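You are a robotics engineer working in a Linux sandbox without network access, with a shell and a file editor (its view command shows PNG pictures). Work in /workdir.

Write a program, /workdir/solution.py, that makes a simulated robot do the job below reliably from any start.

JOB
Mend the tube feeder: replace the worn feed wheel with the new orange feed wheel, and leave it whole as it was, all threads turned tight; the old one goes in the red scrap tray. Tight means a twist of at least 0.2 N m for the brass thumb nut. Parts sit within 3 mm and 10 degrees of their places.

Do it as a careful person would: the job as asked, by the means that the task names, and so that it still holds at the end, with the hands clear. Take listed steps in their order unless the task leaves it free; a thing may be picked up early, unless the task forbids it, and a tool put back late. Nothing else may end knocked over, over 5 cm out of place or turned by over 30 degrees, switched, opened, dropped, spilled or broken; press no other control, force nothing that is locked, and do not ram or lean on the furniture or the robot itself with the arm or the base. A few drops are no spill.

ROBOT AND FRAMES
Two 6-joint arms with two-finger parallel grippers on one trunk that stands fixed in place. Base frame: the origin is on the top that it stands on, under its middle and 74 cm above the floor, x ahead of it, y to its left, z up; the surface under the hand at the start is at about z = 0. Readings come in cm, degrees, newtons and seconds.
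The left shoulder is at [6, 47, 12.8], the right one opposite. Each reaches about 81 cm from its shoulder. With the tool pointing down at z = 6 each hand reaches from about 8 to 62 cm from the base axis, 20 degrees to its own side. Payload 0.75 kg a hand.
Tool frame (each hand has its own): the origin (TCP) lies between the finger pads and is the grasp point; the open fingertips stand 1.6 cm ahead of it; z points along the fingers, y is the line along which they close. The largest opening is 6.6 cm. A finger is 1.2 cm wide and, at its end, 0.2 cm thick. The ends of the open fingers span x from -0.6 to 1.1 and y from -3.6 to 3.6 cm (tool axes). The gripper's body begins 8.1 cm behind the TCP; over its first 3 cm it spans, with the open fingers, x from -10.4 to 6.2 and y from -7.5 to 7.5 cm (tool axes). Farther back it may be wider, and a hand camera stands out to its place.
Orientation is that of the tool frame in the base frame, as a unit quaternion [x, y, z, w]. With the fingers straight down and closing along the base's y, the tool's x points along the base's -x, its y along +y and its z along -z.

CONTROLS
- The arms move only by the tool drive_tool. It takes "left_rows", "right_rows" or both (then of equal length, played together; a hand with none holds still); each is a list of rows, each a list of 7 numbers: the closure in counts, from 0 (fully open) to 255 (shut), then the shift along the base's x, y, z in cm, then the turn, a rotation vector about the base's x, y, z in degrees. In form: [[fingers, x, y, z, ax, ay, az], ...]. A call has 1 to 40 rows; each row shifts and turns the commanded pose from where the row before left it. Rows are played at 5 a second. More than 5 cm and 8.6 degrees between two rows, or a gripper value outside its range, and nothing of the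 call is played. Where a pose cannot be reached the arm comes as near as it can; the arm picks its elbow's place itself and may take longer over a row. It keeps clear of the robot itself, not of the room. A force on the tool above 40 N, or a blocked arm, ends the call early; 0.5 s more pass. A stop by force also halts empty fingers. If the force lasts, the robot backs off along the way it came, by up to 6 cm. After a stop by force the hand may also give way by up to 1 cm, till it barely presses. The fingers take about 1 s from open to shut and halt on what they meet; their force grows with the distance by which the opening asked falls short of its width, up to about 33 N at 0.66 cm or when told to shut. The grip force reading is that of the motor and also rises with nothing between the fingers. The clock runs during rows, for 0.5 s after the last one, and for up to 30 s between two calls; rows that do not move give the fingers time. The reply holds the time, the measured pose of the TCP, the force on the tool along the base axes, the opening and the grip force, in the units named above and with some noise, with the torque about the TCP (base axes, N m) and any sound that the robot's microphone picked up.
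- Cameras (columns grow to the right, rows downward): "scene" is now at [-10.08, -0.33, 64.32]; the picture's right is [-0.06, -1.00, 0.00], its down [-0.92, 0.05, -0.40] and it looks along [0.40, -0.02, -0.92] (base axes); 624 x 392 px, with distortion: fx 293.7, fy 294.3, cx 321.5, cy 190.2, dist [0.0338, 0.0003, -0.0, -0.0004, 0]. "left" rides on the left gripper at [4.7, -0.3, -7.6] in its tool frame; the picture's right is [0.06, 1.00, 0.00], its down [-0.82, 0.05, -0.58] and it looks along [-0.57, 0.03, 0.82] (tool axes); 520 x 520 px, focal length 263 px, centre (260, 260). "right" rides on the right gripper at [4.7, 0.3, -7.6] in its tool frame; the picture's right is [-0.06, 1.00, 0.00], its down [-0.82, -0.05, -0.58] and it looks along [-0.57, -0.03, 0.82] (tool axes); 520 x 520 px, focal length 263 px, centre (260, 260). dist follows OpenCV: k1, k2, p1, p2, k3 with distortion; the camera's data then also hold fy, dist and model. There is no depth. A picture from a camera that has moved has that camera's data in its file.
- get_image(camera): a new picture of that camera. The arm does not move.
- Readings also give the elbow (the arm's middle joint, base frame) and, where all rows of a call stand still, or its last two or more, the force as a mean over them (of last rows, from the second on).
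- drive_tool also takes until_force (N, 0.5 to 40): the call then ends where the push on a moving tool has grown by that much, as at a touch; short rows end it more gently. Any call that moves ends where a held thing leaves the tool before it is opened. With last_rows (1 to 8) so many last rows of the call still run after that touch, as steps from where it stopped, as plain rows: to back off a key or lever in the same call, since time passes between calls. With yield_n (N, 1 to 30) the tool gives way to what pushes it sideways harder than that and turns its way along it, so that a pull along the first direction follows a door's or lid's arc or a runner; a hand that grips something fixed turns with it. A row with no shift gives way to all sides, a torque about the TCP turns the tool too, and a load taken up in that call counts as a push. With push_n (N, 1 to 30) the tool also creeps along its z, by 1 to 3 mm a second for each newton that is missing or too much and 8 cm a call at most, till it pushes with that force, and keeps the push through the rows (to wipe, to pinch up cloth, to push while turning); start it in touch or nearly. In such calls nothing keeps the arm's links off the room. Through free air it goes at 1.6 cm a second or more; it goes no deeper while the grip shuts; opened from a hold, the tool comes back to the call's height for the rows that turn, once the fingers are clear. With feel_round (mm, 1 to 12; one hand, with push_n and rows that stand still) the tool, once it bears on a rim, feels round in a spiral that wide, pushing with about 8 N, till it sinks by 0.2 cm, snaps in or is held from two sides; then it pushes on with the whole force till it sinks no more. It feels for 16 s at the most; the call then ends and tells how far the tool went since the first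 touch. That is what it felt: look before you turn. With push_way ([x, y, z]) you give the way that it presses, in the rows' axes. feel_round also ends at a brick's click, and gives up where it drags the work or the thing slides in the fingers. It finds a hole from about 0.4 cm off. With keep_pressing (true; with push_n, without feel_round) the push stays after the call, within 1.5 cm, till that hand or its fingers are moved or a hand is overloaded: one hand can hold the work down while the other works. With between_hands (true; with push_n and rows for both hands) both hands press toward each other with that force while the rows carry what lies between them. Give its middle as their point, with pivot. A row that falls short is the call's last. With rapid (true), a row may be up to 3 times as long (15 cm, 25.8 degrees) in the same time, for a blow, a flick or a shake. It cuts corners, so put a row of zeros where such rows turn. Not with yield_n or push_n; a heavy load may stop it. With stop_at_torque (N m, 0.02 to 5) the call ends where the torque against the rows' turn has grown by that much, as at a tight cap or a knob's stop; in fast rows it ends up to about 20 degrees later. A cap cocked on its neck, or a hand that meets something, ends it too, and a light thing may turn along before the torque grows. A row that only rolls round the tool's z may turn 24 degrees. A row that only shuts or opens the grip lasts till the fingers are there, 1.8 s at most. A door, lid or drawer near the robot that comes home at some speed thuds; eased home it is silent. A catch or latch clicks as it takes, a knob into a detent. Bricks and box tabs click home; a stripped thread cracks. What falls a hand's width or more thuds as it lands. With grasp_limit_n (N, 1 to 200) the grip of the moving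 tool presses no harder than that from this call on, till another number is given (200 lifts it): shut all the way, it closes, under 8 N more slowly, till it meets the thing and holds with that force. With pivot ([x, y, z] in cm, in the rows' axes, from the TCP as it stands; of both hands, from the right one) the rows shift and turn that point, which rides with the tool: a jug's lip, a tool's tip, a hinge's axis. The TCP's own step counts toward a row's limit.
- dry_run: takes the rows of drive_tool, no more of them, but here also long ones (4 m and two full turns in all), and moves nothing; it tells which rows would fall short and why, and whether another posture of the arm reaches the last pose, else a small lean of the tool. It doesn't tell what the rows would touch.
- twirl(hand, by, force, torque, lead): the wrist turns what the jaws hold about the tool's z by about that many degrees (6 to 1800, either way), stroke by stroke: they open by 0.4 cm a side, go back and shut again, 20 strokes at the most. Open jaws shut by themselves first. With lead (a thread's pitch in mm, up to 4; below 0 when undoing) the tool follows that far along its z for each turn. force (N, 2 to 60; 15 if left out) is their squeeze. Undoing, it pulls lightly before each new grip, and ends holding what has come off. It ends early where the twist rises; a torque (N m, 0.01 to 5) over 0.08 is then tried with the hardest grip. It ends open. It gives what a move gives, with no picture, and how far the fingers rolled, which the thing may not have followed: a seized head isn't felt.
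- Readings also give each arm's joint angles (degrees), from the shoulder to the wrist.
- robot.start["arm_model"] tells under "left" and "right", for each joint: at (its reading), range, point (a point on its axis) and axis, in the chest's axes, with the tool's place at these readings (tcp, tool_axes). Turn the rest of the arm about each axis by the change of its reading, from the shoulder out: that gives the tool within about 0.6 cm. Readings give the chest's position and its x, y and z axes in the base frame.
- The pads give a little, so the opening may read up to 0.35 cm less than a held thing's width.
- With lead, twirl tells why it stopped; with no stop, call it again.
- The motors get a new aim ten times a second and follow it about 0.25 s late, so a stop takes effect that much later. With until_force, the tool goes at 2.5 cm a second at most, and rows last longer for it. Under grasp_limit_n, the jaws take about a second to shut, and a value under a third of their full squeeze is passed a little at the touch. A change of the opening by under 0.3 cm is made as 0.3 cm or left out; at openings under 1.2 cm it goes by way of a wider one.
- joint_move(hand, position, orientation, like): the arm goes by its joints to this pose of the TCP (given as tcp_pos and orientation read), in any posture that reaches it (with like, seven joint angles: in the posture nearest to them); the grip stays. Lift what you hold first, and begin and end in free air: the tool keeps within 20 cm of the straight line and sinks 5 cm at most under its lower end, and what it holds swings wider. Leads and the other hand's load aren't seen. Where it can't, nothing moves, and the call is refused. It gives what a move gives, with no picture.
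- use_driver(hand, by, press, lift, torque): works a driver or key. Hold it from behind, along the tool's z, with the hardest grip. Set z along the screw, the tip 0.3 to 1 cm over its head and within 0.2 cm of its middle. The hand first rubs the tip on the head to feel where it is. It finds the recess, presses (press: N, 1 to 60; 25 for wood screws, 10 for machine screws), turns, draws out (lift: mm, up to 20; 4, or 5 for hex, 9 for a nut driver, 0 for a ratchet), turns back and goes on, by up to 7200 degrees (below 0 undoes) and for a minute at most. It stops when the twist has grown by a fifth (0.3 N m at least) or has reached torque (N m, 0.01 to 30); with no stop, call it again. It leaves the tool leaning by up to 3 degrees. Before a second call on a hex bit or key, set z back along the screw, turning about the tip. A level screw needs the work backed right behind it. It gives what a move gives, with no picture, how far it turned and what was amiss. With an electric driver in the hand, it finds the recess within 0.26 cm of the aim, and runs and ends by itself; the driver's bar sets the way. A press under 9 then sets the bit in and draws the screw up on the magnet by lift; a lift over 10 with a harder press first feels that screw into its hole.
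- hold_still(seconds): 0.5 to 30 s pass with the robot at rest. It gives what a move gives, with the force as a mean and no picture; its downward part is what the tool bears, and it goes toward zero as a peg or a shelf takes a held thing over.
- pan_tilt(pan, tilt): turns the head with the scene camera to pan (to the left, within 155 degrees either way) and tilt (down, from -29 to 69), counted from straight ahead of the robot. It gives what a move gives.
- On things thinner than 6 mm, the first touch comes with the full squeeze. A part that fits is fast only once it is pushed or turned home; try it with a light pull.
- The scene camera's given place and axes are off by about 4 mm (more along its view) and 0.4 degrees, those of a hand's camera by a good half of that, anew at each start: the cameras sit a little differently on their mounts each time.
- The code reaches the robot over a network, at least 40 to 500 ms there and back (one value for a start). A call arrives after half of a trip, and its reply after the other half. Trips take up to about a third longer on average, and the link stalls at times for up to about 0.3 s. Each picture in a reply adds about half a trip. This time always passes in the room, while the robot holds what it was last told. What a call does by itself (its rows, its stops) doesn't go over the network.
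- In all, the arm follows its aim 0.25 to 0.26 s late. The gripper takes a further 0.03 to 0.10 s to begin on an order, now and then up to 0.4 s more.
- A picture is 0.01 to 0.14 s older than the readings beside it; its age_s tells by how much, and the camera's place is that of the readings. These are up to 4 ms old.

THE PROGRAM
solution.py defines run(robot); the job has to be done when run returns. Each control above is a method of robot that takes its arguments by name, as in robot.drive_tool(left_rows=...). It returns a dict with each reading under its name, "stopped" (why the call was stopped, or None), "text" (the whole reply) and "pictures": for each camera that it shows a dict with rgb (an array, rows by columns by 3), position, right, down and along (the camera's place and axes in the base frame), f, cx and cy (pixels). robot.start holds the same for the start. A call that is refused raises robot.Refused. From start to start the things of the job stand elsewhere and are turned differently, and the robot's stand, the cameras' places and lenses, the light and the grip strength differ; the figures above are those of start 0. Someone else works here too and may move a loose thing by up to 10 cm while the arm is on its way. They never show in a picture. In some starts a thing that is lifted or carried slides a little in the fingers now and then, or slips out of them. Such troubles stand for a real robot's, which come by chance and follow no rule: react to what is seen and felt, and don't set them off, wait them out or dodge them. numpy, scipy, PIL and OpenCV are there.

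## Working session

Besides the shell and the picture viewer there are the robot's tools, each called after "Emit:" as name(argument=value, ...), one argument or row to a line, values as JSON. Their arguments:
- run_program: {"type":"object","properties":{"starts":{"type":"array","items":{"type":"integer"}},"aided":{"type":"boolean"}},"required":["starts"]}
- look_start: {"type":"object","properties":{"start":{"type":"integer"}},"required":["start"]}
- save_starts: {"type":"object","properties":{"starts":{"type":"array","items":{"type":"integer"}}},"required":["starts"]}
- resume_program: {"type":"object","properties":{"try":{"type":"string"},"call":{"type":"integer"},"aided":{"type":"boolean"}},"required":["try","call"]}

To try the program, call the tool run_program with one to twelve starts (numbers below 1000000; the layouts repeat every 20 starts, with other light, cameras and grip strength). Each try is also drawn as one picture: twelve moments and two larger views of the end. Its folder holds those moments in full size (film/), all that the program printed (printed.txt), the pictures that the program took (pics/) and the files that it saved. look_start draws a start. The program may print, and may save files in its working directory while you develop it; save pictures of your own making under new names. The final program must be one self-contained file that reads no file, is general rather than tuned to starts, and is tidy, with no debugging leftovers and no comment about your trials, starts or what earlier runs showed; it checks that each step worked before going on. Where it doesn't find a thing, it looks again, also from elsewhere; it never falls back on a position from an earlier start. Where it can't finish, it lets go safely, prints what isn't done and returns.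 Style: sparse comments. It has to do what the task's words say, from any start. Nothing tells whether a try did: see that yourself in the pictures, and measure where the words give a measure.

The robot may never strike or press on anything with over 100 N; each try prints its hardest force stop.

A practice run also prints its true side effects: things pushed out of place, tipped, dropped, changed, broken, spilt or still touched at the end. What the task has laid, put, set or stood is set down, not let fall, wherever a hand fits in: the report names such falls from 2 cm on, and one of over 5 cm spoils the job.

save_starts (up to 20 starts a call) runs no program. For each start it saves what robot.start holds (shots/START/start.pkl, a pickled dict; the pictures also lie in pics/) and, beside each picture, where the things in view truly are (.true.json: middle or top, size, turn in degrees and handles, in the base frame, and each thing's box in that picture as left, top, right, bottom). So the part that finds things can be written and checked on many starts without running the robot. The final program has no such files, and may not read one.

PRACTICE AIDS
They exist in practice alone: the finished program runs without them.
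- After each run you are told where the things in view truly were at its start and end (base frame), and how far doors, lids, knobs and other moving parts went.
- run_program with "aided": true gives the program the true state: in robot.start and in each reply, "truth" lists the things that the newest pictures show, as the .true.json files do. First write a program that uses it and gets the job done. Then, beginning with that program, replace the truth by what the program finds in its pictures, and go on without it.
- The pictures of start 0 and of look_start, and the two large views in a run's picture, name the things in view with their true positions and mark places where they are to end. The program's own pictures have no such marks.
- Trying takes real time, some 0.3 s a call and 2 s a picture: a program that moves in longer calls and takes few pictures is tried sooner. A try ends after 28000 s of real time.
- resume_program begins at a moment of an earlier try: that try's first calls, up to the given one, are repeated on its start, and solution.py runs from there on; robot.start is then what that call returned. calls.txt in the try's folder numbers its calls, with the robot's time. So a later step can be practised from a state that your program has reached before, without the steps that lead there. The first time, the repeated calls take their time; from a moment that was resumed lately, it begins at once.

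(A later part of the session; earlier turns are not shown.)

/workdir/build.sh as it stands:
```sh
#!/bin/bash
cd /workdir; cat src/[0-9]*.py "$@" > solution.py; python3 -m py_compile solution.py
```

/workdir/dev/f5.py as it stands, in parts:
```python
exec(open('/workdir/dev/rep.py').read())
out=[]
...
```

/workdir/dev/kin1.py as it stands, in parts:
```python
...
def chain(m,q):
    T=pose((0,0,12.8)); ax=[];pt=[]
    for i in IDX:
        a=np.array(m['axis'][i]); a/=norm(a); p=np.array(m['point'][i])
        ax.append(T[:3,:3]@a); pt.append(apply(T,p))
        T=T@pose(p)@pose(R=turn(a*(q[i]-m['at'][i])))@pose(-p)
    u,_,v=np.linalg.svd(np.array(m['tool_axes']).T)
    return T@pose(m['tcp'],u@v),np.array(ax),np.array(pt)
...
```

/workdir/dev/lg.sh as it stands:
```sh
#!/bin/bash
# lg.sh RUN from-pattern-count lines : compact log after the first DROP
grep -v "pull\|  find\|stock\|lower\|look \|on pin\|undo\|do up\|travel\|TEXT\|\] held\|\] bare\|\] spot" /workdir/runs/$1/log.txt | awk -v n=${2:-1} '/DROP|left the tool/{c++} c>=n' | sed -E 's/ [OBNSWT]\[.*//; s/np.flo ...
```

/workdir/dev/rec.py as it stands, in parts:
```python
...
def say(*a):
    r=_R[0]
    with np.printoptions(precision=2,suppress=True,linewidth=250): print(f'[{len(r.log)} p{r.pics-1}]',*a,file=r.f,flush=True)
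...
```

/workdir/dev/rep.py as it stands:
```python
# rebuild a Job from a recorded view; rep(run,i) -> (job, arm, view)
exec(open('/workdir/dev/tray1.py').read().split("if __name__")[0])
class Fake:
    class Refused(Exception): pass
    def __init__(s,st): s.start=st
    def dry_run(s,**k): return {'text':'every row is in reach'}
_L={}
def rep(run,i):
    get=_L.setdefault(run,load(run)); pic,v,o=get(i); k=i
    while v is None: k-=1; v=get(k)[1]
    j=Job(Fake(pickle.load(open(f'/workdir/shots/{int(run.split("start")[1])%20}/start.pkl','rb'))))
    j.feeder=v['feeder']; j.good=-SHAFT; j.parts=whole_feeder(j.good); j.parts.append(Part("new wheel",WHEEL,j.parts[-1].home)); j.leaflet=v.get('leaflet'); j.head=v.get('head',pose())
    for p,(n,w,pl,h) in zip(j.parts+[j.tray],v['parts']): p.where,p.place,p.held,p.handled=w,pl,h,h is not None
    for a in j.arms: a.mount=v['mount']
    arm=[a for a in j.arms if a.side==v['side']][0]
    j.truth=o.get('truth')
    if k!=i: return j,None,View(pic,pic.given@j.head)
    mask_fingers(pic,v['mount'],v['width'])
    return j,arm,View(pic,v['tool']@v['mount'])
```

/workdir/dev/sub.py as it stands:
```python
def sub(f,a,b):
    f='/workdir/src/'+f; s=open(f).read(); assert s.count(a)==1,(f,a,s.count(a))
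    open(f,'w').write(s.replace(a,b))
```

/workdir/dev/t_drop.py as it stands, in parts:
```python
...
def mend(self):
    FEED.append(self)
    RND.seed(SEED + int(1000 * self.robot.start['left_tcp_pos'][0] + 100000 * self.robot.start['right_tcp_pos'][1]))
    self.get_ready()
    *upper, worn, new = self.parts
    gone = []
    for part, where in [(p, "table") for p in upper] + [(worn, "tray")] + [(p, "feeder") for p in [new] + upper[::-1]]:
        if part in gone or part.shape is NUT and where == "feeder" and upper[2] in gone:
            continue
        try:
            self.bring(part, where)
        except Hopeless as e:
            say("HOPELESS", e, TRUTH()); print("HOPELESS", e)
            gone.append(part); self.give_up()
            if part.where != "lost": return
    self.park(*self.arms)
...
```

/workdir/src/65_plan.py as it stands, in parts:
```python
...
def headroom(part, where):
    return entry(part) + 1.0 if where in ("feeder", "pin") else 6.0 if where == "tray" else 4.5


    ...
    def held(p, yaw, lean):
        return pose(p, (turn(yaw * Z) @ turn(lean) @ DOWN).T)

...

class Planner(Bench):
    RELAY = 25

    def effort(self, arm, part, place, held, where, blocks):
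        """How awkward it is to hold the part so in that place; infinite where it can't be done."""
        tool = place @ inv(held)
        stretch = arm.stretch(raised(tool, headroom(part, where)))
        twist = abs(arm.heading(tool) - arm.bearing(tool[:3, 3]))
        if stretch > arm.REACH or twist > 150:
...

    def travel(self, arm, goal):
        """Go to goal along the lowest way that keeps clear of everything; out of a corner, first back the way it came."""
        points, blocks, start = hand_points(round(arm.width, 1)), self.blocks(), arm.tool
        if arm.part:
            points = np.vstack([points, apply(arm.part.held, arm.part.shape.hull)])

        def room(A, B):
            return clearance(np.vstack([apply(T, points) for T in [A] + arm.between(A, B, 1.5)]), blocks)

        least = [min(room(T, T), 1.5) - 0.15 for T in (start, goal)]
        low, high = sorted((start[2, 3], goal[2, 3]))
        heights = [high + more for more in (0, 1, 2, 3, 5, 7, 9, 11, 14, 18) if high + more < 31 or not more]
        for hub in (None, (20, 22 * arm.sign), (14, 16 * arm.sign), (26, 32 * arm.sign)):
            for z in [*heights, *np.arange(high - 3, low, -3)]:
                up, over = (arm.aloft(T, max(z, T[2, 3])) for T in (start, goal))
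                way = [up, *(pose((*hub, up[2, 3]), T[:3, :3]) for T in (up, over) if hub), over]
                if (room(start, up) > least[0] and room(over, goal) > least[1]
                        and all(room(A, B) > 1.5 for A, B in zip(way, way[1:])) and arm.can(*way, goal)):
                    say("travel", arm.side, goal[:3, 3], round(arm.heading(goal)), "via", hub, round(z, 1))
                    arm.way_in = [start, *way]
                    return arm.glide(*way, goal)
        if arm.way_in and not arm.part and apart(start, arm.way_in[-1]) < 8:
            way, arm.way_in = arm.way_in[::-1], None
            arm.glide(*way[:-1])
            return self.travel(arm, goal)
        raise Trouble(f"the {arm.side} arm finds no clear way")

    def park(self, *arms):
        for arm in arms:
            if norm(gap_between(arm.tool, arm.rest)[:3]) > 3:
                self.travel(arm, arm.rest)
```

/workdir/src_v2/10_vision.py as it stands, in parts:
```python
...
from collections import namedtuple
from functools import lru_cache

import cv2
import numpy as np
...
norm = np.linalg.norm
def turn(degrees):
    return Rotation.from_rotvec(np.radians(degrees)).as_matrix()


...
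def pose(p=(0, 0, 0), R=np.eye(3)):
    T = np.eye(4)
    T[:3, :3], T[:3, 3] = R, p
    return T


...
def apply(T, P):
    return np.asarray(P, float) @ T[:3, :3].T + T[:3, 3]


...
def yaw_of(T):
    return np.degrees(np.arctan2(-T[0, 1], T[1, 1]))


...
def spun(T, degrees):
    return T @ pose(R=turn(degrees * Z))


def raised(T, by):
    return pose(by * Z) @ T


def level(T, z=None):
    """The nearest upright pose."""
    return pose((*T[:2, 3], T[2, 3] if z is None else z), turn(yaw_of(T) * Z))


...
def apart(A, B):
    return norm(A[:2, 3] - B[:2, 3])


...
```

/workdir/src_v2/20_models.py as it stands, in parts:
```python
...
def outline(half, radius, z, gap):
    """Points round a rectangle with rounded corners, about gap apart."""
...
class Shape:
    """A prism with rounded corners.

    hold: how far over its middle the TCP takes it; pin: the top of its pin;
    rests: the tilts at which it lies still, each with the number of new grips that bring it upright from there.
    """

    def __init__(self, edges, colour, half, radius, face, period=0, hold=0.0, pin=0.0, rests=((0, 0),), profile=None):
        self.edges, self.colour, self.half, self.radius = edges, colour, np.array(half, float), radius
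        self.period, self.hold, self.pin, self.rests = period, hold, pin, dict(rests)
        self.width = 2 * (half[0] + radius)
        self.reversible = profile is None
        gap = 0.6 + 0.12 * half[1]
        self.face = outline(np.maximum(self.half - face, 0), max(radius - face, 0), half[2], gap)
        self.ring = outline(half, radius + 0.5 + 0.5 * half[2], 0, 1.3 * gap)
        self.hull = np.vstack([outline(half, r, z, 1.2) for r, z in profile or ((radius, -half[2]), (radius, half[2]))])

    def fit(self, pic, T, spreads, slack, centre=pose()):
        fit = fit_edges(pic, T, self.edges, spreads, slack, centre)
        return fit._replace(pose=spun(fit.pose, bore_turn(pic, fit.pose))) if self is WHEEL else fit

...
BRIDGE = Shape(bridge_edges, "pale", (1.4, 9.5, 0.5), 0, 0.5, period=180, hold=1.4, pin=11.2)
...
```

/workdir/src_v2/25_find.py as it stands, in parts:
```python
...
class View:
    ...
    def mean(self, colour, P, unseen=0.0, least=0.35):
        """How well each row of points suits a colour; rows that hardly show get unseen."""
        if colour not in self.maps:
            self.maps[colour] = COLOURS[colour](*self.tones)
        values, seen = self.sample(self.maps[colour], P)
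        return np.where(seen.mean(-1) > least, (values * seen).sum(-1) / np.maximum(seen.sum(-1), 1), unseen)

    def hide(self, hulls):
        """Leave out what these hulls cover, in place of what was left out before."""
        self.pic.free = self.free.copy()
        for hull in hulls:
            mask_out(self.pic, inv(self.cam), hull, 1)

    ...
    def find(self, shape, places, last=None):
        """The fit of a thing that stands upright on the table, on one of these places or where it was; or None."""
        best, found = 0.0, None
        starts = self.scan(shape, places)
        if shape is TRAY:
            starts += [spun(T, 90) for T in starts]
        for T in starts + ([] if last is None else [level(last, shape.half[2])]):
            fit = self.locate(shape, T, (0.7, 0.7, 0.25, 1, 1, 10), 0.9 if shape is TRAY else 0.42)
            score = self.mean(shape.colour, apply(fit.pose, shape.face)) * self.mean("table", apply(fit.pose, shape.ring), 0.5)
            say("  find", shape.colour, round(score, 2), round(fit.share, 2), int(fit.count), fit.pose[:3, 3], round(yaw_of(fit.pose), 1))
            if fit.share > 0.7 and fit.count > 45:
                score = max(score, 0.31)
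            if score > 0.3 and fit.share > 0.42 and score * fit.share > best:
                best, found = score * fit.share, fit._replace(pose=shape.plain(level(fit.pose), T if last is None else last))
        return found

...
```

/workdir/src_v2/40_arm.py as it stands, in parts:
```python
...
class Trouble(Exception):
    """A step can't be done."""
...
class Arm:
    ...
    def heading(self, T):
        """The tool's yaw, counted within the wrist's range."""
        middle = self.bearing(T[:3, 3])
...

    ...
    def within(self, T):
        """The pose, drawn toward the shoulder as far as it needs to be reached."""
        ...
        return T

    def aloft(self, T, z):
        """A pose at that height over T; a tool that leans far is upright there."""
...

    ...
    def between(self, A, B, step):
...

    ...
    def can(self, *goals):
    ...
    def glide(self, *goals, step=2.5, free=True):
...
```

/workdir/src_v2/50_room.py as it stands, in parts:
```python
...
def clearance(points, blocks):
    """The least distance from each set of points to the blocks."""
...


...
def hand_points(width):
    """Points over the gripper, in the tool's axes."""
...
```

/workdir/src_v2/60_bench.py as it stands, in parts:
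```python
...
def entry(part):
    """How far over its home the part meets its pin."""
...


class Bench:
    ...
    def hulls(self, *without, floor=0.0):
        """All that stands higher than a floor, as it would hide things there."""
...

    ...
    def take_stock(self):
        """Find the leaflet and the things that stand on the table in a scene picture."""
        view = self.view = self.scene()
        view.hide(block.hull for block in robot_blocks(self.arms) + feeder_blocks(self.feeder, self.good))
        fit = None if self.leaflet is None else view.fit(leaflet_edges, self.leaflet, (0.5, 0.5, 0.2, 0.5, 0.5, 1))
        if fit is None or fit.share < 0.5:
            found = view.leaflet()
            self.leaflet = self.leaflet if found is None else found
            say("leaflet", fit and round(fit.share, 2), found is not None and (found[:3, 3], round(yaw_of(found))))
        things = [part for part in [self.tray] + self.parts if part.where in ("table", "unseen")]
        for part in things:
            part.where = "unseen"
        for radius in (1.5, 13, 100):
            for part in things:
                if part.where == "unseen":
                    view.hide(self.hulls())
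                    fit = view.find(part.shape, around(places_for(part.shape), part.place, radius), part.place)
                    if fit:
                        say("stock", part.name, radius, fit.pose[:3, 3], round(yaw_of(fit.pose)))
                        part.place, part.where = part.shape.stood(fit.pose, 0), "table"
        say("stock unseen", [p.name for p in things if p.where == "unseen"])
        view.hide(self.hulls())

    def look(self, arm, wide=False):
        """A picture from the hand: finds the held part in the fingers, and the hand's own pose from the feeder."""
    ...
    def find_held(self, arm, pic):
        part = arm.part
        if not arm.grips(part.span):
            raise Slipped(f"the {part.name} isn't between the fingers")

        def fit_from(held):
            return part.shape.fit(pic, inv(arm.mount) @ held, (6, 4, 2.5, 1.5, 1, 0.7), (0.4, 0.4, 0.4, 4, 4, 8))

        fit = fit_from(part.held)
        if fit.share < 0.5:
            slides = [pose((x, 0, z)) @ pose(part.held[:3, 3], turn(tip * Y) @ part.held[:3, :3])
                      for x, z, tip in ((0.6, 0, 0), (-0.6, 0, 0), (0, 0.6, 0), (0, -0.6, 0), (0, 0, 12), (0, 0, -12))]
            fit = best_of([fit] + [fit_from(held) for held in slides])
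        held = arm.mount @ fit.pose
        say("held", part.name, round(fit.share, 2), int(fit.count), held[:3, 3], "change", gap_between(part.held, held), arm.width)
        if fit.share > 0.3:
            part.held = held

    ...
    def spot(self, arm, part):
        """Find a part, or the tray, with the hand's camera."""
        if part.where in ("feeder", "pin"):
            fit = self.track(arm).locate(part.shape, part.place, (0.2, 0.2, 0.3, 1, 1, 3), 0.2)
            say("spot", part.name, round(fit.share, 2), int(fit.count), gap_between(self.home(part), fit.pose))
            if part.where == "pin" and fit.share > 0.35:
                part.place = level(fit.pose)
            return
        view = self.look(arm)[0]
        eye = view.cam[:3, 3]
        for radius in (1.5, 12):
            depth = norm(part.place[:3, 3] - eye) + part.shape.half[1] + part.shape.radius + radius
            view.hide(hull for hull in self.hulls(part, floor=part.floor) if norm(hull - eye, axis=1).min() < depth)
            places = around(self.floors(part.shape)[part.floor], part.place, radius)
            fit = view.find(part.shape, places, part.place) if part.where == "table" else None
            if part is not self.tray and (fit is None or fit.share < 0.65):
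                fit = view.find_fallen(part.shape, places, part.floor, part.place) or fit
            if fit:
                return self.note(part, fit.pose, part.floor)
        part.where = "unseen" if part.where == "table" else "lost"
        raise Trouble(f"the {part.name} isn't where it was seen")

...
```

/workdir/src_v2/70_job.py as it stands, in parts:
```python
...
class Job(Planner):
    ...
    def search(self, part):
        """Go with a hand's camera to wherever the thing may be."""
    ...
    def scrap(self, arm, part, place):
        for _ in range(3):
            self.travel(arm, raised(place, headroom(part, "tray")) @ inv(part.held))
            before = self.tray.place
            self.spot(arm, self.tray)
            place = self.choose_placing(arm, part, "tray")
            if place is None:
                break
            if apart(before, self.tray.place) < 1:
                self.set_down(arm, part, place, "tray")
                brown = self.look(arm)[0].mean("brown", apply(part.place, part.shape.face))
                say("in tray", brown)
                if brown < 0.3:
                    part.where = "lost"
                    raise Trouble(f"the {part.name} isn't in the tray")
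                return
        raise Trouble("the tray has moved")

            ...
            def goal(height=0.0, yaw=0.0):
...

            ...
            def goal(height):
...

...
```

```bash
cd /workdir && python3 - <<'E'
exec(open('/workdir/dev/sub.py').read())
f='60_bench.py'
sub(f,'''                if part.where == "unseen":
                    view.hide(self.hulls())''','''                if part.where == "unseen" and radius >= part.shape.radii[0]:
                    view.hide(self.hulls())''')
sub(f,"for radius in (1.5, 13, 100):","for radius in (1.5, 12, 100):")
sub(f,"        for radius in (1.5, 12):\n","        for radius in part.shape.radii:\n")
sub(f,'''        if fit.share < 0.5:
            slides = [pose((x, 0, z)) @ pose(part.held[:3, 3], turn(tip * Y) @ part.held[:3, :3])
                      for x, z, tip in ((0.6, 0, 0), (-0.6, 0, 0), (0, 0.6, 0), (0, -0.6, 0), (0, 0, 12), (0, 0, -12))]
''','''        if fit.share < (0.7 if part.shape is BRIDGE else 0.5):
            slides = [pose((x, 0, z)) @ pose(part.held[:3, 3], turn(tip * Y) @ part.held[:3, :3])
                      for x, z, tip in ((0.6, 0, 0), (-0.6, 0, 0), (0, 0.6, 0), (0, -0.6, 0), (0, 0, 12), (0, 0, -12))]
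            slides += [part.held @ pose(y * Y) for y in np.arange(-part.shape.half[1], part.shape.half[1], 0.5)]
''')
sub('20_models.py','''        self.reversible = profile is None
''','''        self.reversible = profile is None
        self.radii = (12,) if half[1] else (1.5, 12)
''')
sub('20_models.py','''    rests: the tilts at which it lies still, each with the number of new grips that bring it upright from there.
''','''    rests: the tilts at which it lies still, each with the number of new grips that bring it upright from there;
    radii: how far round its last place it is looked for; straight edges fit even after a shift along them.
''')
E
cat > dev/f2.py <<'E'
exec(open('/workdir/dev/rep.py').read())
import time
for i in (69,70,71,100,103):
    j,arm,view=rep('019_start41',i); part=j.parts[2]; j.look=lambda arm:(view,True); t=time.time(); VERB[0]=False
    j.spot(arm,part); print(i,part.place[:3,3],round(yaw_of(part.place)),round(time.time()-t,1))
VERB[0]=True
for i in (72,73,76):
    j,arm,view=rep('019_start41',i); arm.part=j.parts[2]; arm.width=2.73; j.find_held(arm,view.pic)
E
python3 dev/f2.py; grep -h "held bridge" runs/019_start*/log.txt | awk '{k=int($5*10)/10; n[k]++} END{for(k in n) print k,n[k]}' | sort
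```

```text
69 [ 14.65 -11.82   0.45] 1 0.1
70 [ 14.78 -10.9    0.45] 1 0.1
71 [ 14.8  -10.89   0.49] 1 0.1
100 [ 12.86 -15.47   0.46] 15 0.2
103 [ 12.81 -15.44   0.37] 15 0.2
held bridge 0.81 201 [-6.21  0.03  1.22] change [-5.69  0.04 -0.11 -2.46 -0.52 -0.19] 2.73
held bridge 0.66 164 [-6.17  0.01  1.18] change [-5.17  0.01 -0.08 -1.5  -1.49 -0.01] 2.73
held bridge 0.7 175 [-6.17  0.01  1.16] change [-4.48  0.02 -0.01 -0.42 -2.16 -0.13] 2.73
0.4 12
0.5 37
0.6 3
0.7 35
0.8 53
```

```bash
cd /workdir && python3 - <<'E'
exec(open('/workdir/dev/sub.py').read())
sub('25_find.py','''            starts += [spun(T, 90) for T in starts]
''','''            starts += [spun(T, 90) for T in starts]
        if shape is BRIDGE:
            starts += [T @ pose(y * Y) for T in starts[:1] for y in (-1.2, -0.6, 0.6, 1.2)]
''')
E
python3 dev/f2.py | head -2; grep -h "TEXT" runs/019_start*/log.txt | cut -d' ' -f3- | sed -E 's/[0-9.]+/N/g' | sort | uniq -c | sort -rn | head -8 | cut -c1-250; grep -h tighten runs/019_start*/log.txt | cut -d' ' -f4- | sed -E 's/^(0\.[0-9][0-9])[0-9]*/\1/'; grep -h "^\[[0-9]* p[0-9]*\] seat \|on stud\|wiggle" runs/019_start*/log.txt | grep -v "(0, 0) -\?0\.[0-2]" | cut -c1-80 | head -30
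```

```text
69 [ 14.65 -11.82   0.45] 1 0.3
70 [ 14.78 -10.91   0.46] 1 0.3
      2 TEXT left hand out of reach, approached as far as the arm can: row N (row N: the arm can't take that pose from this posture; short by N cm and N degrees) | 
0.07 [0.33 0.42 0.38 0.61 0.4  0.65]
0.07 [0.28 0.39 0.34 0.36 0.38 0.28]
0.06 [0.35 0.33 0.42 0.58 0.38 0.3 ]
0.07 [0.32 0.37 0.28 0.23 0.26 0.32]
0.06 [0.41 0.31 0.43 0.44 0.33 0.39]
0.10 [0.44 0.42 0.33 0.43 0.4  0.33]
0.05 [0.23 0.62 0.41 0.43 0.36 0.32]
0.05 [0.29 0.38 0.32 0.49 0.41 0.41]
0.06 [0.37 0.25 0.28 0.3  0.32 0.49]
0.08 [0.37 0.46 0.38 0.36 0.31 0.35]
0.06 [0.34 0.39 0.35 0.35 0.38 0.35]
0.03 [0.27 0.34 0.36 0.32 0.25 0.32]
0.08 [0.36 0.26 0.29 0.22 0.39 0.21]
0.06 [0.35 0.3  0.27 0.34 0.35 0.32]
0.05 [0.57 0.37 0.69 0.39 0.43 0.28]
0.08 [0.26 0.27 0.43 0.38 0.38 0.61]
0.09 [0.63 0.46 0.37 0.44 0.54 0.48]
0.05 [0.22 0.56 0.18 0.51 0.42 0.39]
0.05 [0.37 0.31 0.32 0.24 0.42 0.52]
0.05 [0.28 0.37 0.53 0.48 0.55 0.45]
0.04 [0.32 0.23 0.26 0.15 0.3  0.33]
0.03 [0.31 0.47 0.21 0.34 0.48 0.4 ]
[426 p76] seat bridge (0, 0) 1.36
[437 p79] seat bridge (0, 0) 1.25
[459 p83] seat bridge (0.15, 0) 1.25
[473 p86] seat bridge (-0.15, 0) 1.38
[494 p90] seat bridge (0, 0.15) 1.47
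[507 p93] seat bridge (0, -0.15) 1.45
[579 p109] seat bridge (0, 0) 1.3
[600 p113] seat bridge (0, 0) 1.21
[625 p117] seat bridge (0.15, 0) 1.31
[644 p121] seat bridge (-0.15, 0) 1.31
[653 p124] seat bridge (0, 0.15) 1.47
[664 p127] seat bridge (0, -0.15) 1.5
```

```bash
cd /workdir && grep -B2 -A2 "TEXT" runs/019_start*/log.txt | cut -c6-220; for s in 42 51; do dev/lg.sh 019_start$s 1 9 160; done; grep -h "END" runs/019_start*/log.txt
```

```text
019_start46/log.txt-[486 p87] look left True 0.9 129 [-0.03 -0.05 -0.02 -0.16 -0.01  0.25] at [-0.05 -8.05 12.37] -34 
019_start46/log.txt-[502 p88] look left True 0.89 129 [-0.04  0.02 -0.01 -0.16  0.07  0.04] at [-0.05 -7.89 12.44] -36 
019_start46/log.txt:[505 p88] TEXT left hand out of reach, approached as far as the arm can: row 1 (row 1: the arm can't take that pose from this posture; short by 0.0 cm and 3.0 degrees) | 
019_start46/log.txt-[513 p88] tighten 0.0695324187032519 [0.34 0.39 0.35 0.35 0.38 0.35]
019_start46/log.txt-[516 p89] look left True 0.76 116 [-0.08  0.11 -0.03 -0.27  0.11  0.05] at [ 0.08 -7.95 14.59] -129 

019_start48/log.txt-[594 p100] look left True 0.94 246 [-0.    0.02 -0.   -0.15 -0.03  0.03] at [ 0.34  7.9  12.3 ] -25 
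019_start48/log.txt-[604 p100] tighten 0.08723092691025586 [0.26 0.27 0.43 0.38 0.38 0.61]
019_start48/log.txt:[605 p100] TEXT left hand out of reach, approached as far as the arm can: row 1 (row 1: the arm can't take that pose from this posture; short by 0.0 cm and 3.0 degrees) | 
019_start48/log.txt-[607 p101] look left True 0.8 212 [-0.1  -0.03 -0.01  0.12 -0.09 -0.18] at [ 0.06  7.74 14.78] -72 
019_start48/log.txt-[607 p101] check left thumb nut 0.78 83 [ 0.04 -0.06 -0.17 -0.32  0.1   0.  ]
[154 p20] drive_tool STOPPED stopped in row 12 (right hand): the held thing left the tool; the commanded pose is now the measured one
[154 p20] TROUBLE it slipped out of the fingers 
[154 p20] ==== bring right thumb nut hand -> table
[159 p22]   fallen brass 0.0 0.75/0.74/82/0 0.72/0.66/102/179 0.69/0.69/79/53 0.89/0.84/93/15 0.81/0.73/113/167 0.69/0.70/78/57 [ 15.68 -15.73   0.96]
[159 p22] sightings [((0.89), 0.0)]
[159 p22] search right thumb nut [ 16.   -15.93   0.9 ] 
[164 p23]   fallen brass 0.0 0.74/0.69/104/179 0.43/0.49/53/0 0.36/0.43/46/53 0.74/0.69/104/178 0.48/0.53/57/10 0.40/0.46/50/49 [ 15.96 -15.93   0.98]
[164 p23] sightings [((0.74), 0.0)]
[164 p23] note right thumb nut astray 0.0 [ 15.96 -15.93   0.98] 162 180
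[200 p28] drive_tool STOPPED stopped in row 18 (left hand): the held thing left the tool; the commanded pose is now the measured one
[200 p28] TROUBLE it slipped out of the fingers 
[200 p28] ==== bring bridge hand -> table
[205 p30]   fallen pale 0.0 1.06/0.94/251/0 0.76/0.67/156/0 0.58/0.51/136/0 1.06/0.94/252/1 0.76/0.68/158/2 0.59/0.52/140/2 [21.98 22.1   0.43]
[205 p30]   fallen pale 5.0 0.48/0.45/102/0 0.32/0.36/55/0 0.31/0.36/49/0 0.50/0.46/102/3 0.36/0.39/59/11 0.31/0.36/50/7 [9.41 6.44 5.5 ]
[205 p30] sightings [((1.06), 0.0), ((0.48), 5.0), ((0.73), None), ((0.72), None), ((0.71), None), ((0.71), None)]
[205 p30] search bridge [21.98 22.1   0.43] 
[210 p31]   fallen pale 0.0 1.00/0.89/237/0 0.55/0.49/126/0 0.54/0.48/128/0 1.01/0.89/238/0 0.55/0.49/127/1 0.54/0.48/128/0 [22.   22.04  0.38]
[210 p31] sightings [((1.0), 0.0)]
[654 p102] END robot 909s real 1274s
[682 p131] END robot 962s real 1314s
[688 p117] END robot 990s real 1323s
[651 p103] END robot 948s real 1262s
[627 p100] END robot 892s real 1211s
[648 p107] END robot 1250s real 1511s
[618 p100] END robot 939s real 1282s
[638 p101] END robot 925s real 1218s
[609 p101] END robot 995s real 1272s
[580 p99] END robot 1010s real 1260s
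[646 p99] END robot 964s real 1249s
[597 p100] END robot 935s real 1248s
```

```bash
cd /workdir && cat > dev/t_shift.py <<'E'


import random
RND = random.Random()
def shift(job, part):
    n = part.__dict__.setdefault('shifts', 0)
    if part.where != 'table' or n >= 1: return
    part.shifts += 1
    blocks = job.blocks(part)
    for _ in range(200):
        d = RND.uniform(2, 10); a = RND.choice([RND.uniform(0, 360), RND.uniform(0, 360), yaw_of(part.place) + RND.choice((0, 90, 180, 270))])
        T = pose(d * turn(a * Z) @ X) @ spun(part.place, RND.choice((0, RND.uniform(-25, 25))))
        if clearance(apply(level(T, 0.5), outline(part.shape.half, part.shape.radius, 0, 1.0)), blocks) > 2.5:
            say("SHIFT", part.name, part.place[:3, 3], "believed", T[:3, 3], round(yaw_of(T) - yaw_of(part.place))); part.place = T
            return
_cg, _cp = Planner.choose_grasp, Planner.choose_placing
def choose_grasp(self, part, where):
    RND.seed(repr((self.robot.start['left_tcp_pos'], part.name))); shift(self, part); return _cg(self, part, where)
def choose_placing(self, arm, part, where):
    if where == 'tray': shift(self, self.tray)
    return _cp(self, arm, part, where)
Planner.choose_grasp, Planner.choose_placing = choose_grasp, choose_placing
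E
./build.sh dev/rec.py dev/t_shift.py
```

```text
(no output)
```

Emit:
run_program(
  starts=[41,12,13,14,16,18],
  aided=true,
)

```text
start 41: the program ran to its end; ended at 1021 s after 660 calls; force stops 0; side effects: none; picture: runs/020_start41/film.png
truly, at the start (base frame, cm): orange feed wheel middle [16.0, 2.3, 1.0], turned -108.0 degrees; orange feed wheel middle [33.0, -12.3, 6.6], turned -90.0 degrees; bearing bridge middle [33.0, -10.0, 9.8], turned -90.0 degrees; brass thumb nut middle [33.0, -2.0, 11.3], turned -90.0 degrees; brass thumb nut middle [33.0, -18.0, 11.3], turned -90.0 degrees; worn feed wheel middle [33.0, -7.7, 6.6], turned -90.0 degrees; scrap top [35.0, -37.0, 0.4], turned -90.0 degrees; red scrap tray middle [35.0, -37.0, 1.5], turned -90.0 degrees; leaflet middle [53.5, -9.1, 13.3], turned -88.0 degrees
truly, at the end (base frame, cm): orange feed wheel middle [33.0, -7.7, 6.6], turned -90.0 degrees; black spacer middle [33.0, -7.7, 8.4], turned -59.0 degrees; orange feed wheel middle [33.0, -12.3, 6.6], turned -90.0 degrees; bearing bridge middle [33.0, -10.0, 9.8], turned -90.0 degrees; brass thumb nut middle [33.0, -2.0, 11.3], turned 57.0 degrees; brass thumb nut middle [33.0, -18.0, 11.3], turned 28.0 degrees; worn feed wheel middle [35.1, -36.9, 1.4], turned -165.0 degrees; scrap top [35.0, -37.0, 0.4], turned -90.0 degrees; red scrap tray middle [35.0, -37.0, 1.5], turned -90.0 degrees
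The feeder is mended.

start 12: the program ran to its end; ended at 933 s after 656 calls; force stops 0; side effects: none; picture: runs/020_start12/film.png
truly, at the start (base frame, cm): orange feed wheel middle [18.5, 17.6, 1.0], turned 43.0 degrees; orange feed wheel middle [23.0, -2.3, 6.6], turned -90.0 degrees; bearing bridge middle [23.0, 0.0, 9.8], turned -90.0 degrees; brass thumb nut middle [23.0, 8.0, 11.3], turned -90.0 degrees; brass thumb nut middle [23.0, -8.0, 11.3], turned -90.0 degrees; worn feed wheel middle [23.0, 2.3, 6.6], turned -90.0 degrees; scrap top [25.0, -27.0, 0.4], turned -90.0 degrees; leaflet middle [42.9, 7.1, 13.3], turned -79.0 degrees; red scrap tray middle [25.0, -27.0, 1.5], turned -90.0 degrees
truly, at the end (base frame, cm): orange feed wheel middle [23.0, 2.3, 6.6], turned 30.0 degrees; orange feed wheel middle [23.0, -2.3, 6.6], turned -90.0 degrees; bearing bridge middle [23.0, 0.0, 9.8], turned -90.0 degrees; brass thumb nut middle [23.0, 8.0, 11.3], turned 40.0 degrees; brass thumb nut middle [23.0, -8.0, 11.3], turned 49.0 degrees; worn feed wheel middle [25.2, -26.9, 1.4], turned -135.0 degrees; scrap top [25.0, -27.0, 0.4], turned -90.0 degrees; red scrap tray middle [25.0, -27.0, 1.5], turned -90.0 degrees; leaflet middle [42.9, 7.1, 13.3], turned -79.0 degrees
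Trying the right thumb nut again: the right thumb nut isn't where it was seen
The feeder is mended.

start 13: the program ran to its end; ended at 1190 s after 644 calls; force stops 0; side effects: none; picture: runs/020_start13/film.png
truly, at the start (base frame, cm): orange feed wheel middle [32.9, 6.0, 1.0], turned 1.0 degrees; orange feed wheel middle [18.0, 2.7, 6.6], turned -90.0 degrees; bearing bridge middle [18.0, 5.0, 9.8], turned -90.0 degrees; brass thumb nut middle [18.0, 13.0, 11.3], turned -90.0 degrees; brass thumb nut middle [18.0, -3.0, 11.3], turned -90.0 degrees; worn feed wheel middle [18.0, 7.3, 6.6], turned -90.0 degrees; scrap top [20.0, -22.0, 0.4], turned -90.0 degrees; leaflet middle [47.2, 9.6, 13.3], turned -92.0 degrees; red scrap tray middle [20.0, -22.0, 1.5], turned -90.0 degrees
truly, at the end (base frame, cm): orange feed wheel middle [18.0, 7.3, 6.6], turned 90.0 degrees; orange feed wheel middle [18.0, 2.7, 6.6], turned -90.0 degrees; bearing bridge middle [18.0, 5.0, 9.8], turned -90.0 degrees; brass thumb nut middle [18.0, 13.0, 11.3], turned 45.0 degrees; brass thumb nut middle [18.0, -3.0, 11.3], turned 47.0 degrees; worn feed wheel middle [20.1, -21.8, 1.4], turned -120.0 degrees; scrap top [20.0, -22.0, 0.4], turned -90.0 degrees; red scrap tray middle [20.0, -22.0, 1.5], turned -90.0 degrees; leaflet middle [47.2, 9.6, 13.3], turned -92.0 degrees
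The feeder is mended.

start 14: the program ran to its end; ended at 1178 s after 751 calls; force stops 0; side effects: none; picture: runs/020_start14/film.png
truly, at the start (base frame, cm): orange feed wheel middle [18.5, 5.9, 1.0], turned 26.0 degrees; orange feed wheel middle [28.0, -7.3, 6.6], turned -90.0 degrees; bearing bridge middle [28.0, -5.0, 9.8], turned -90.0 degrees; brass thumb nut middle [28.0, 3.0, 11.3], turned -90.0 degrees; brass thumb nut middle [28.0, -13.0, 11.3], turned -90.0 degrees; worn feed wheel middle [28.0, -2.7, 6.6], turned -90.0 degrees; scrap top [30.0, -32.0, 0.4], turned -90.0 degrees; red scrap tray middle [30.0, -32.0, 1.5], turned -90.0 degrees; leaflet middle [56.8, 0.8, 13.3], turned -92.0 degrees
truly, at the end (base frame, cm): orange feed wheel middle [28.0, -2.7, 6.6], turned -30.0 degrees; orange feed wheel middle [28.0, -7.3, 6.6], turned -90.0 degrees; bearing bridge middle [28.0, -5.0, 9.8], turned -90.0 degrees; brass thumb nut middle [28.0, 3.0, 11.3], turned 65.0 degrees; brass thumb nut middle [28.0, -13.0, 11.3], turned 51.0 degrees; worn feed wheel middle [30.3, -32.1, 1.4], turned -157.0 degrees; scrap top [30.1, -32.2, 0.4], turned -90.0 degrees; red scrap tray middle [30.1, -32.2, 1.5], turned -90.0 degrees
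Trying the worn wheel again: the scrap tray isn't where it was seen
The feeder is mended.

start 16: the program ran to its end; ended at 990 s after 640 calls; force stops 0; side effects: none; picture: runs/020_start16/film.png
truly, at the start (base frame, cm): orange feed wheel middle [35.8, 23.8, 1.0], turned -43.0 degrees; orange feed wheel middle [23.0, -2.3, 6.6], turned -90.0 degrees; bearing bridge middle [23.0, 0.0, 9.8], turned -90.0 degrees; brass thumb nut middle [23.0, 8.0, 11.3], turned -90.0 degrees; brass thumb nut middle [23.0, -8.0, 11.3], turned -90.0 degrees; worn feed wheel middle [23.0, 2.3, 6.6], turned -90.0 degrees; scrap top [25.0, -27.0, 0.4], turned -90.0 degrees; leaflet middle [46.3, -10.7, 13.3], turned -83.0 degrees; red scrap tray middle [25.0, -27.0, 1.5], turned -90.0 degrees
truly, at the end (base frame, cm): orange feed wheel middle [23.0, 2.3, 6.6], turned -90.0 degrees; orange feed wheel middle [23.0, -2.3, 6.6], turned -90.0 degrees; bearing bridge middle [23.0, 0.0, 9.8], turned -90.0 degrees; brass thumb nut middle [23.0, 8.0, 11.3], turned 53.0 degrees; brass thumb nut middle [23.0, -8.0, 11.3], turned 45.0 degrees; worn feed wheel middle [25.4, -27.2, 1.4], turned -130.0 degrees; scrap top [25.4, -27.4, 0.4], turned -90.0 degrees; red scrap tray middle [25.4, -27.4, 1.5], turned -90.0 degrees; leaflet middle [46.3, -10.7, 13.3], turned -83.0 degrees
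The feeder is mended.

start 18: the program ran to its end; ended at 1064 s after 725 calls; force stops 0; side effects: none; picture: runs/020_start18/film.png
truly, at the start (base frame, cm): orange feed wheel middle [22.8, 7.0, 1.0], turned 22.0 degrees; orange feed wheel middle [33.0, 7.7, 6.6], turned -90.0 degrees; black spacer middle [33.0, 7.7, 8.4], turned -90.0 degrees; bearing bridge middle [33.0, 10.0, 9.8], turned -90.0 degrees; brass thumb nut middle [33.0, 18.0, 11.3], turned -90.0 degrees; brass thumb nut middle [33.0, 2.0, 11.3], turned -90.0 degrees; worn feed wheel middle [33.0, 12.3, 6.6], turned -90.0 degrees; scrap top [35.0, -17.0, 0.4], turned -90.0 degrees; red scrap tray middle [35.0, -17.0, 1.5], turned -90.0 degrees; leaflet middle [64.2, 17.4, 13.3], turned -105.0 degrees
truly, at the end (base frame, cm): orange feed wheel middle [33.0, 12.3, 6.6], turned 30.0 degrees; black spacer middle [33.0, 12.3, 8.4], turned -89.0 degrees; orange feed wheel middle [33.0, 7.7, 6.6], turned -90.0 degrees; black spacer middle [33.0, 7.7, 8.4], turned -90.0 degrees; bearing bridge middle [33.0, 10.0, 9.8], turned -90.0 degrees; brass thumb nut middle [33.0, 18.0, 11.3], turned 41.0 degrees; brass thumb nut middle [33.0, 2.0, 11.3], turned 52.0 degrees; worn feed wheel middle [35.1, -16.9, 1.4], turned -127.0 degrees; scrap top [35.0, -17.0, 0.4], turned -90.0 degrees; red scrap tray middle [35.0, -17.0, 1.5], turned -90.0 degrees
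Trying the bridge again: the bridge isn't where it was seen
The feeder is mended.
```

```bash
cd /workdir && python3 - <<'E'
import glob,re,numpy as np
for f in sorted(glob.glob('runs/020_start*/log.txt')):
    L=open(f).read().split('\n'); out=[]
    for i,l in enumerate(L):
        m=re.search(r'SHIFT (.*?) \[(.*?)\] believed \[(.*?)\]',l)
        if m:
            t,b=(np.array(m[k].split(),float) for k in (2,3))
            for x in L[i+1:]:
                n=re.search('note '+m[1]+r' \w+ \S+ \[(.*?)\]',x)
                if n: out.append('%s %.0f>%.1f'%(m[1].split()[-1],np.linalg.norm(t-b),np.linalg.norm((np.array(n[1].split(),float)-t)[:2]))); break
                if 'TROUBLE' in x: out.append('%s %.0f>T'%(m[1].split()[-1],np.linalg.norm(t-b))); break
    print(f[5:16],out)
E
grep -B9 "TROUBLE" runs/020_start14/log.txt runs/020_start18/log.txt | sed -E 's/ [OBNSWT]\[.*//' | cut -d- -f2- | cut -c1-150
```

```text
020_start12 ['tray 3>0.6', 'wheel 9>0.1', 'spacer 4>0.3', 'bridge 2>0.1', 'nut 7>T', 'nut 3>0.2']
020_start13 ['tray 4>0.5', 'wheel 6>0.2', 'spacer 4>0.6', 'bridge 5>0.0', 'nut 4>0.2', 'nut 3>0.3']
020_start14 ['tray 9>T', 'wheel 9>0.2', 'wheel 8>0.1', 'spacer 3>0.5', 'bridge 7>0.2', 'nut 8>0.2', 'nut 10>0.1']
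020_start16 ['tray 10>3.4', 'wheel 4>0.1', 'spacer 3>0.4', 'bridge 4>0.2', 'nut 7>0.1', 'nut 2>0.1']
020_start18 ['tray 8>0.5', 'wheel 3>0.1', 'wheel 6>5.6', 'spacer 2>0.2', 'bridge 10>T', 'nut 2>0.2', 'nut 3>0.1']
020_start41 ['tray 3>0.3', 'wheel 8>0.3', 'spacer 5>0.2', 'bridge 7>0.3', 'nut 5>0.2', 'nut 8>0.3']
[283 p45] held worn wheel 0.67 75 [ 0.19 -0.01  0.95] change [ 0.    0.   -0.   -0.14 -0.05  0.  ] 4.24
[283 p45] look right True 0.83 205 [-0.24 -0.13  0.27 -0.8   0.31 -0.09] at [ -6.03 -22.08   8.93] 59
[283 p45]   find red 0.47 0.08 3 [ 29.95 -30.72   1.47] 147.1
[283 p45]   find red 0.32 0.01 0 [ 23.62 -35.64   1.5 ] 109.6
[283 p45]   find red 0.2 0.0 0 [ 22.4  -29.01   1.5 ] 95.0
[283 p45]   find red 0.0 0.05 1 [ 30.32 -30.84   1.5 ] -124.8
[283 p45]   find red 0.27 0.0 0 [ 23.6 -35.6   1.5] -160.0
[283 p45]   find red 0.19 0.0 0 [ 22.4 -29.    1.5] -175.0
[283 p45]   find red 0.18 0.01 0 [ 21.84 -26.8    1.5 ] 178.5
runs/020_start14/log.txt:[283 p45] TROUBLE the scrap tray isn't where it was seen
-
[460 p83]   find pale 0.75 0.25 30 [15.21 13.59  0.41] -6.0
[460 p83]   find pale 0.73 0.13 12 [14.13 14.87  0.5 ] 153.1
[460 p83]   find pale 0.33 0.09 10 [15.94 19.03  0.5 ] 3.5
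[460 p83]   find pale 0.55 0.14 18 [15.91 12.37  0.53] 1.9
[460 p83]   find pale 0.56 0.16 20 [15.76 12.88  0.52] -0.2
[460 p83]   find pale 0.38 0.15 18 [15.4  14.15  0.53] -5.0
[460 p83]   find pale 0.31 0.12 14 [15.52 14.66  0.45] -3.0
[460 p83]   find pale 0.0 0.0 0 [ 6.29 18.75  0.5 ] -14.9
[460 p83]   fallen pale 0.0 0.11/0.17/20/0 0.09/0.14/18/0 0.07/0.12/12/0 0.21/0.27/33/3 0.11/0.16/20/2 0.06/0.12/12/0 [15.41 13.53  0.39]
runs/020_start18/log.txt:[460 p83] TROUBLE the bridge isn't where it was seen
```

```bash
cd /workdir && python3 - <<'E'
exec(open('/workdir/dev/sub.py').read())
s=open('/workdir/src/65_plan.py').read()
i=s.index('    def travel(self, arm, goal):'); k=s.index('    def park(')
s=s[:i]+'''    def travel(self, arm, goal):
        """Go to goal along the first way that keeps clear of everything; out of a corner, first back the way it came."""
        points, blocks, start = hand_points(round(arm.width, 1)), self.blocks(), arm.tool
        if arm.part:
            points = np.vstack([points, apply(arm.part.held, arm.part.shape.hull)])

        def room(A, B):
            return clearance(np.vstack([apply(T, points) for T in [A] + arm.between(A, B, 1.5)]), blocks)

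        least = [min(room(T, T), 1.5) - 0.15 for T in (start, goal)]
        for way in chain(low_ways(arm, start, goal) if arm.part else (), high_ways(arm, start, goal)):
            if (all(room(T, T) > 1.5 for T in way) and all(room(A, B) > 1.5 for A, B in zip(way, way[1:]))
                    and room(start, way[0]) > least[0] and room(way[-1], goal) > least[1] and arm.can(*way, goal)):
                say("travel", arm.side, goal[:3, 3], round(arm.heading(goal)), "via", *[T[:3, 3].round(1) for T in way])
                arm.way_in = [start, *way]
                return arm.glide(*way, goal)
        if arm.way_in and not arm.part and apart(start, arm.way_in[-1]) < 8:
            way, arm.way_in = arm.way_in[::-1], None
            arm.glide(*way[:-1])
            return self.travel(arm, goal)
        raise Trouble(f"the {arm.side} arm finds no clear way")

'''+s[k:]
s=s.replace('''class Planner(Bench):''','''def low_ways(arm, start, goal):
    """Ways for a load: they stay at the lower end's height till close by the higher end."""
    low, high = sorted((start, goal), key=lambda T: T[2, 3])
    span = (low - high)[:3, 3]
    for out in np.arange(2, apart(low, high) + 2, 2.0) if span[2] < -3 else ():
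        for more, lift in product((0, 1, 2, 3), (0, 1.5)):
            top, foot = arm.within(raised(high, more)), raised(low, lift)
            x, y = high[:2, 3] + span[:2] * min(out / apart(low, high), 1)
            way = [top, *(pose((x, y, T[2, 3]), high[:3, :3]) for T in (top, foot)), foot]
            yield way if high is start else way[::-1]


def high_ways(arm, start, goal):
    """Ways up, across and down, the lowest first; then sloping ones, and those that turn the hand in the open."""
    low, high = sorted((start[2, 3], goal[2, 3]))
    heights = [high + more for more in (0, 1, 2, 3, 5, 7, 9, 11, 14, 18) if high + more < 31 or not more]
    for hub in (None, (20, 22 * arm.sign), (14, 16 * arm.sign), (26, 32 * arm.sign)):
        for z in [*heights, *np.arange(high - 3, low, -3)]:
            up, over = (arm.aloft(T, max(z, T[2, 3])) for T in (start, goal))
            yield [up, *(pose((*hub, up[2, 3]), T[:3, :3]) for T in (up, over) if hub), over]


class Planner(Bench):''')
s=s.replace('''    return entry(part) + 1.0 if where in ("feeder", "pin") else 6.0 if where == "tray" else 4.5''','''    return entry(part) + 1.0 if where in ("feeder", "pin") else 4.5''')
open('/workdir/src/65_plan.py','w').write(s)
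sub('10_vision.py',"from functools import lru_cache\n","from functools import lru_cache\nfrom itertools import chain, product\n")
f='70_job.py'
sub(f,'''                brown = self.look(arm)[0].mean("brown", apply(part.place, part.shape.face))
                say("in tray", brown)
                if brown < 0.3:
''','''                brown = self.spot(arm, self.tray).mean("brown", apply(part.place, part.shape.face))
                say("in tray", brown, apart(part.place, self.tray.place))
                if brown < 0.3 or apart(part.place, self.tray.place) > 3.5:
''')
E
grep -n "def spot" -A26 src/60_bench.py | head -5; grep -h "in tray" runs/019*/log.txt | cut -c1-60 | head -12
```

```text
146:    def spot(self, arm, part):
147-        """Find a part, or the tray, with the hand's camera."""
148-        if part.where in ("feeder", "pin"):
149-            fit = self.track(arm).locate(part.shape, part.place, (0.2, 0.2, 0.3, 1, 1, 3), 0.2)
150-            say("spot", part.name, round(fit.share, 2), int(fit.count), gap_between(self.home(part), fit.pose))
[281 p47] in tray 1.0
[281 p47] in tray 1.0
[335 p63] in tray 0.9987337112426757
[274 p47] in tray 1.0
[276 p47] in tray 0.9012500762939453
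[288 p47] in tray 1.0
[285 p47] in tray 1.0
[294 p47] in tray 1.0
[265 p47] in tray 1.0
[271 p47] in tray 1.0
[297 p47] in tray 1.0
[277 p47] in tray 1.0
```

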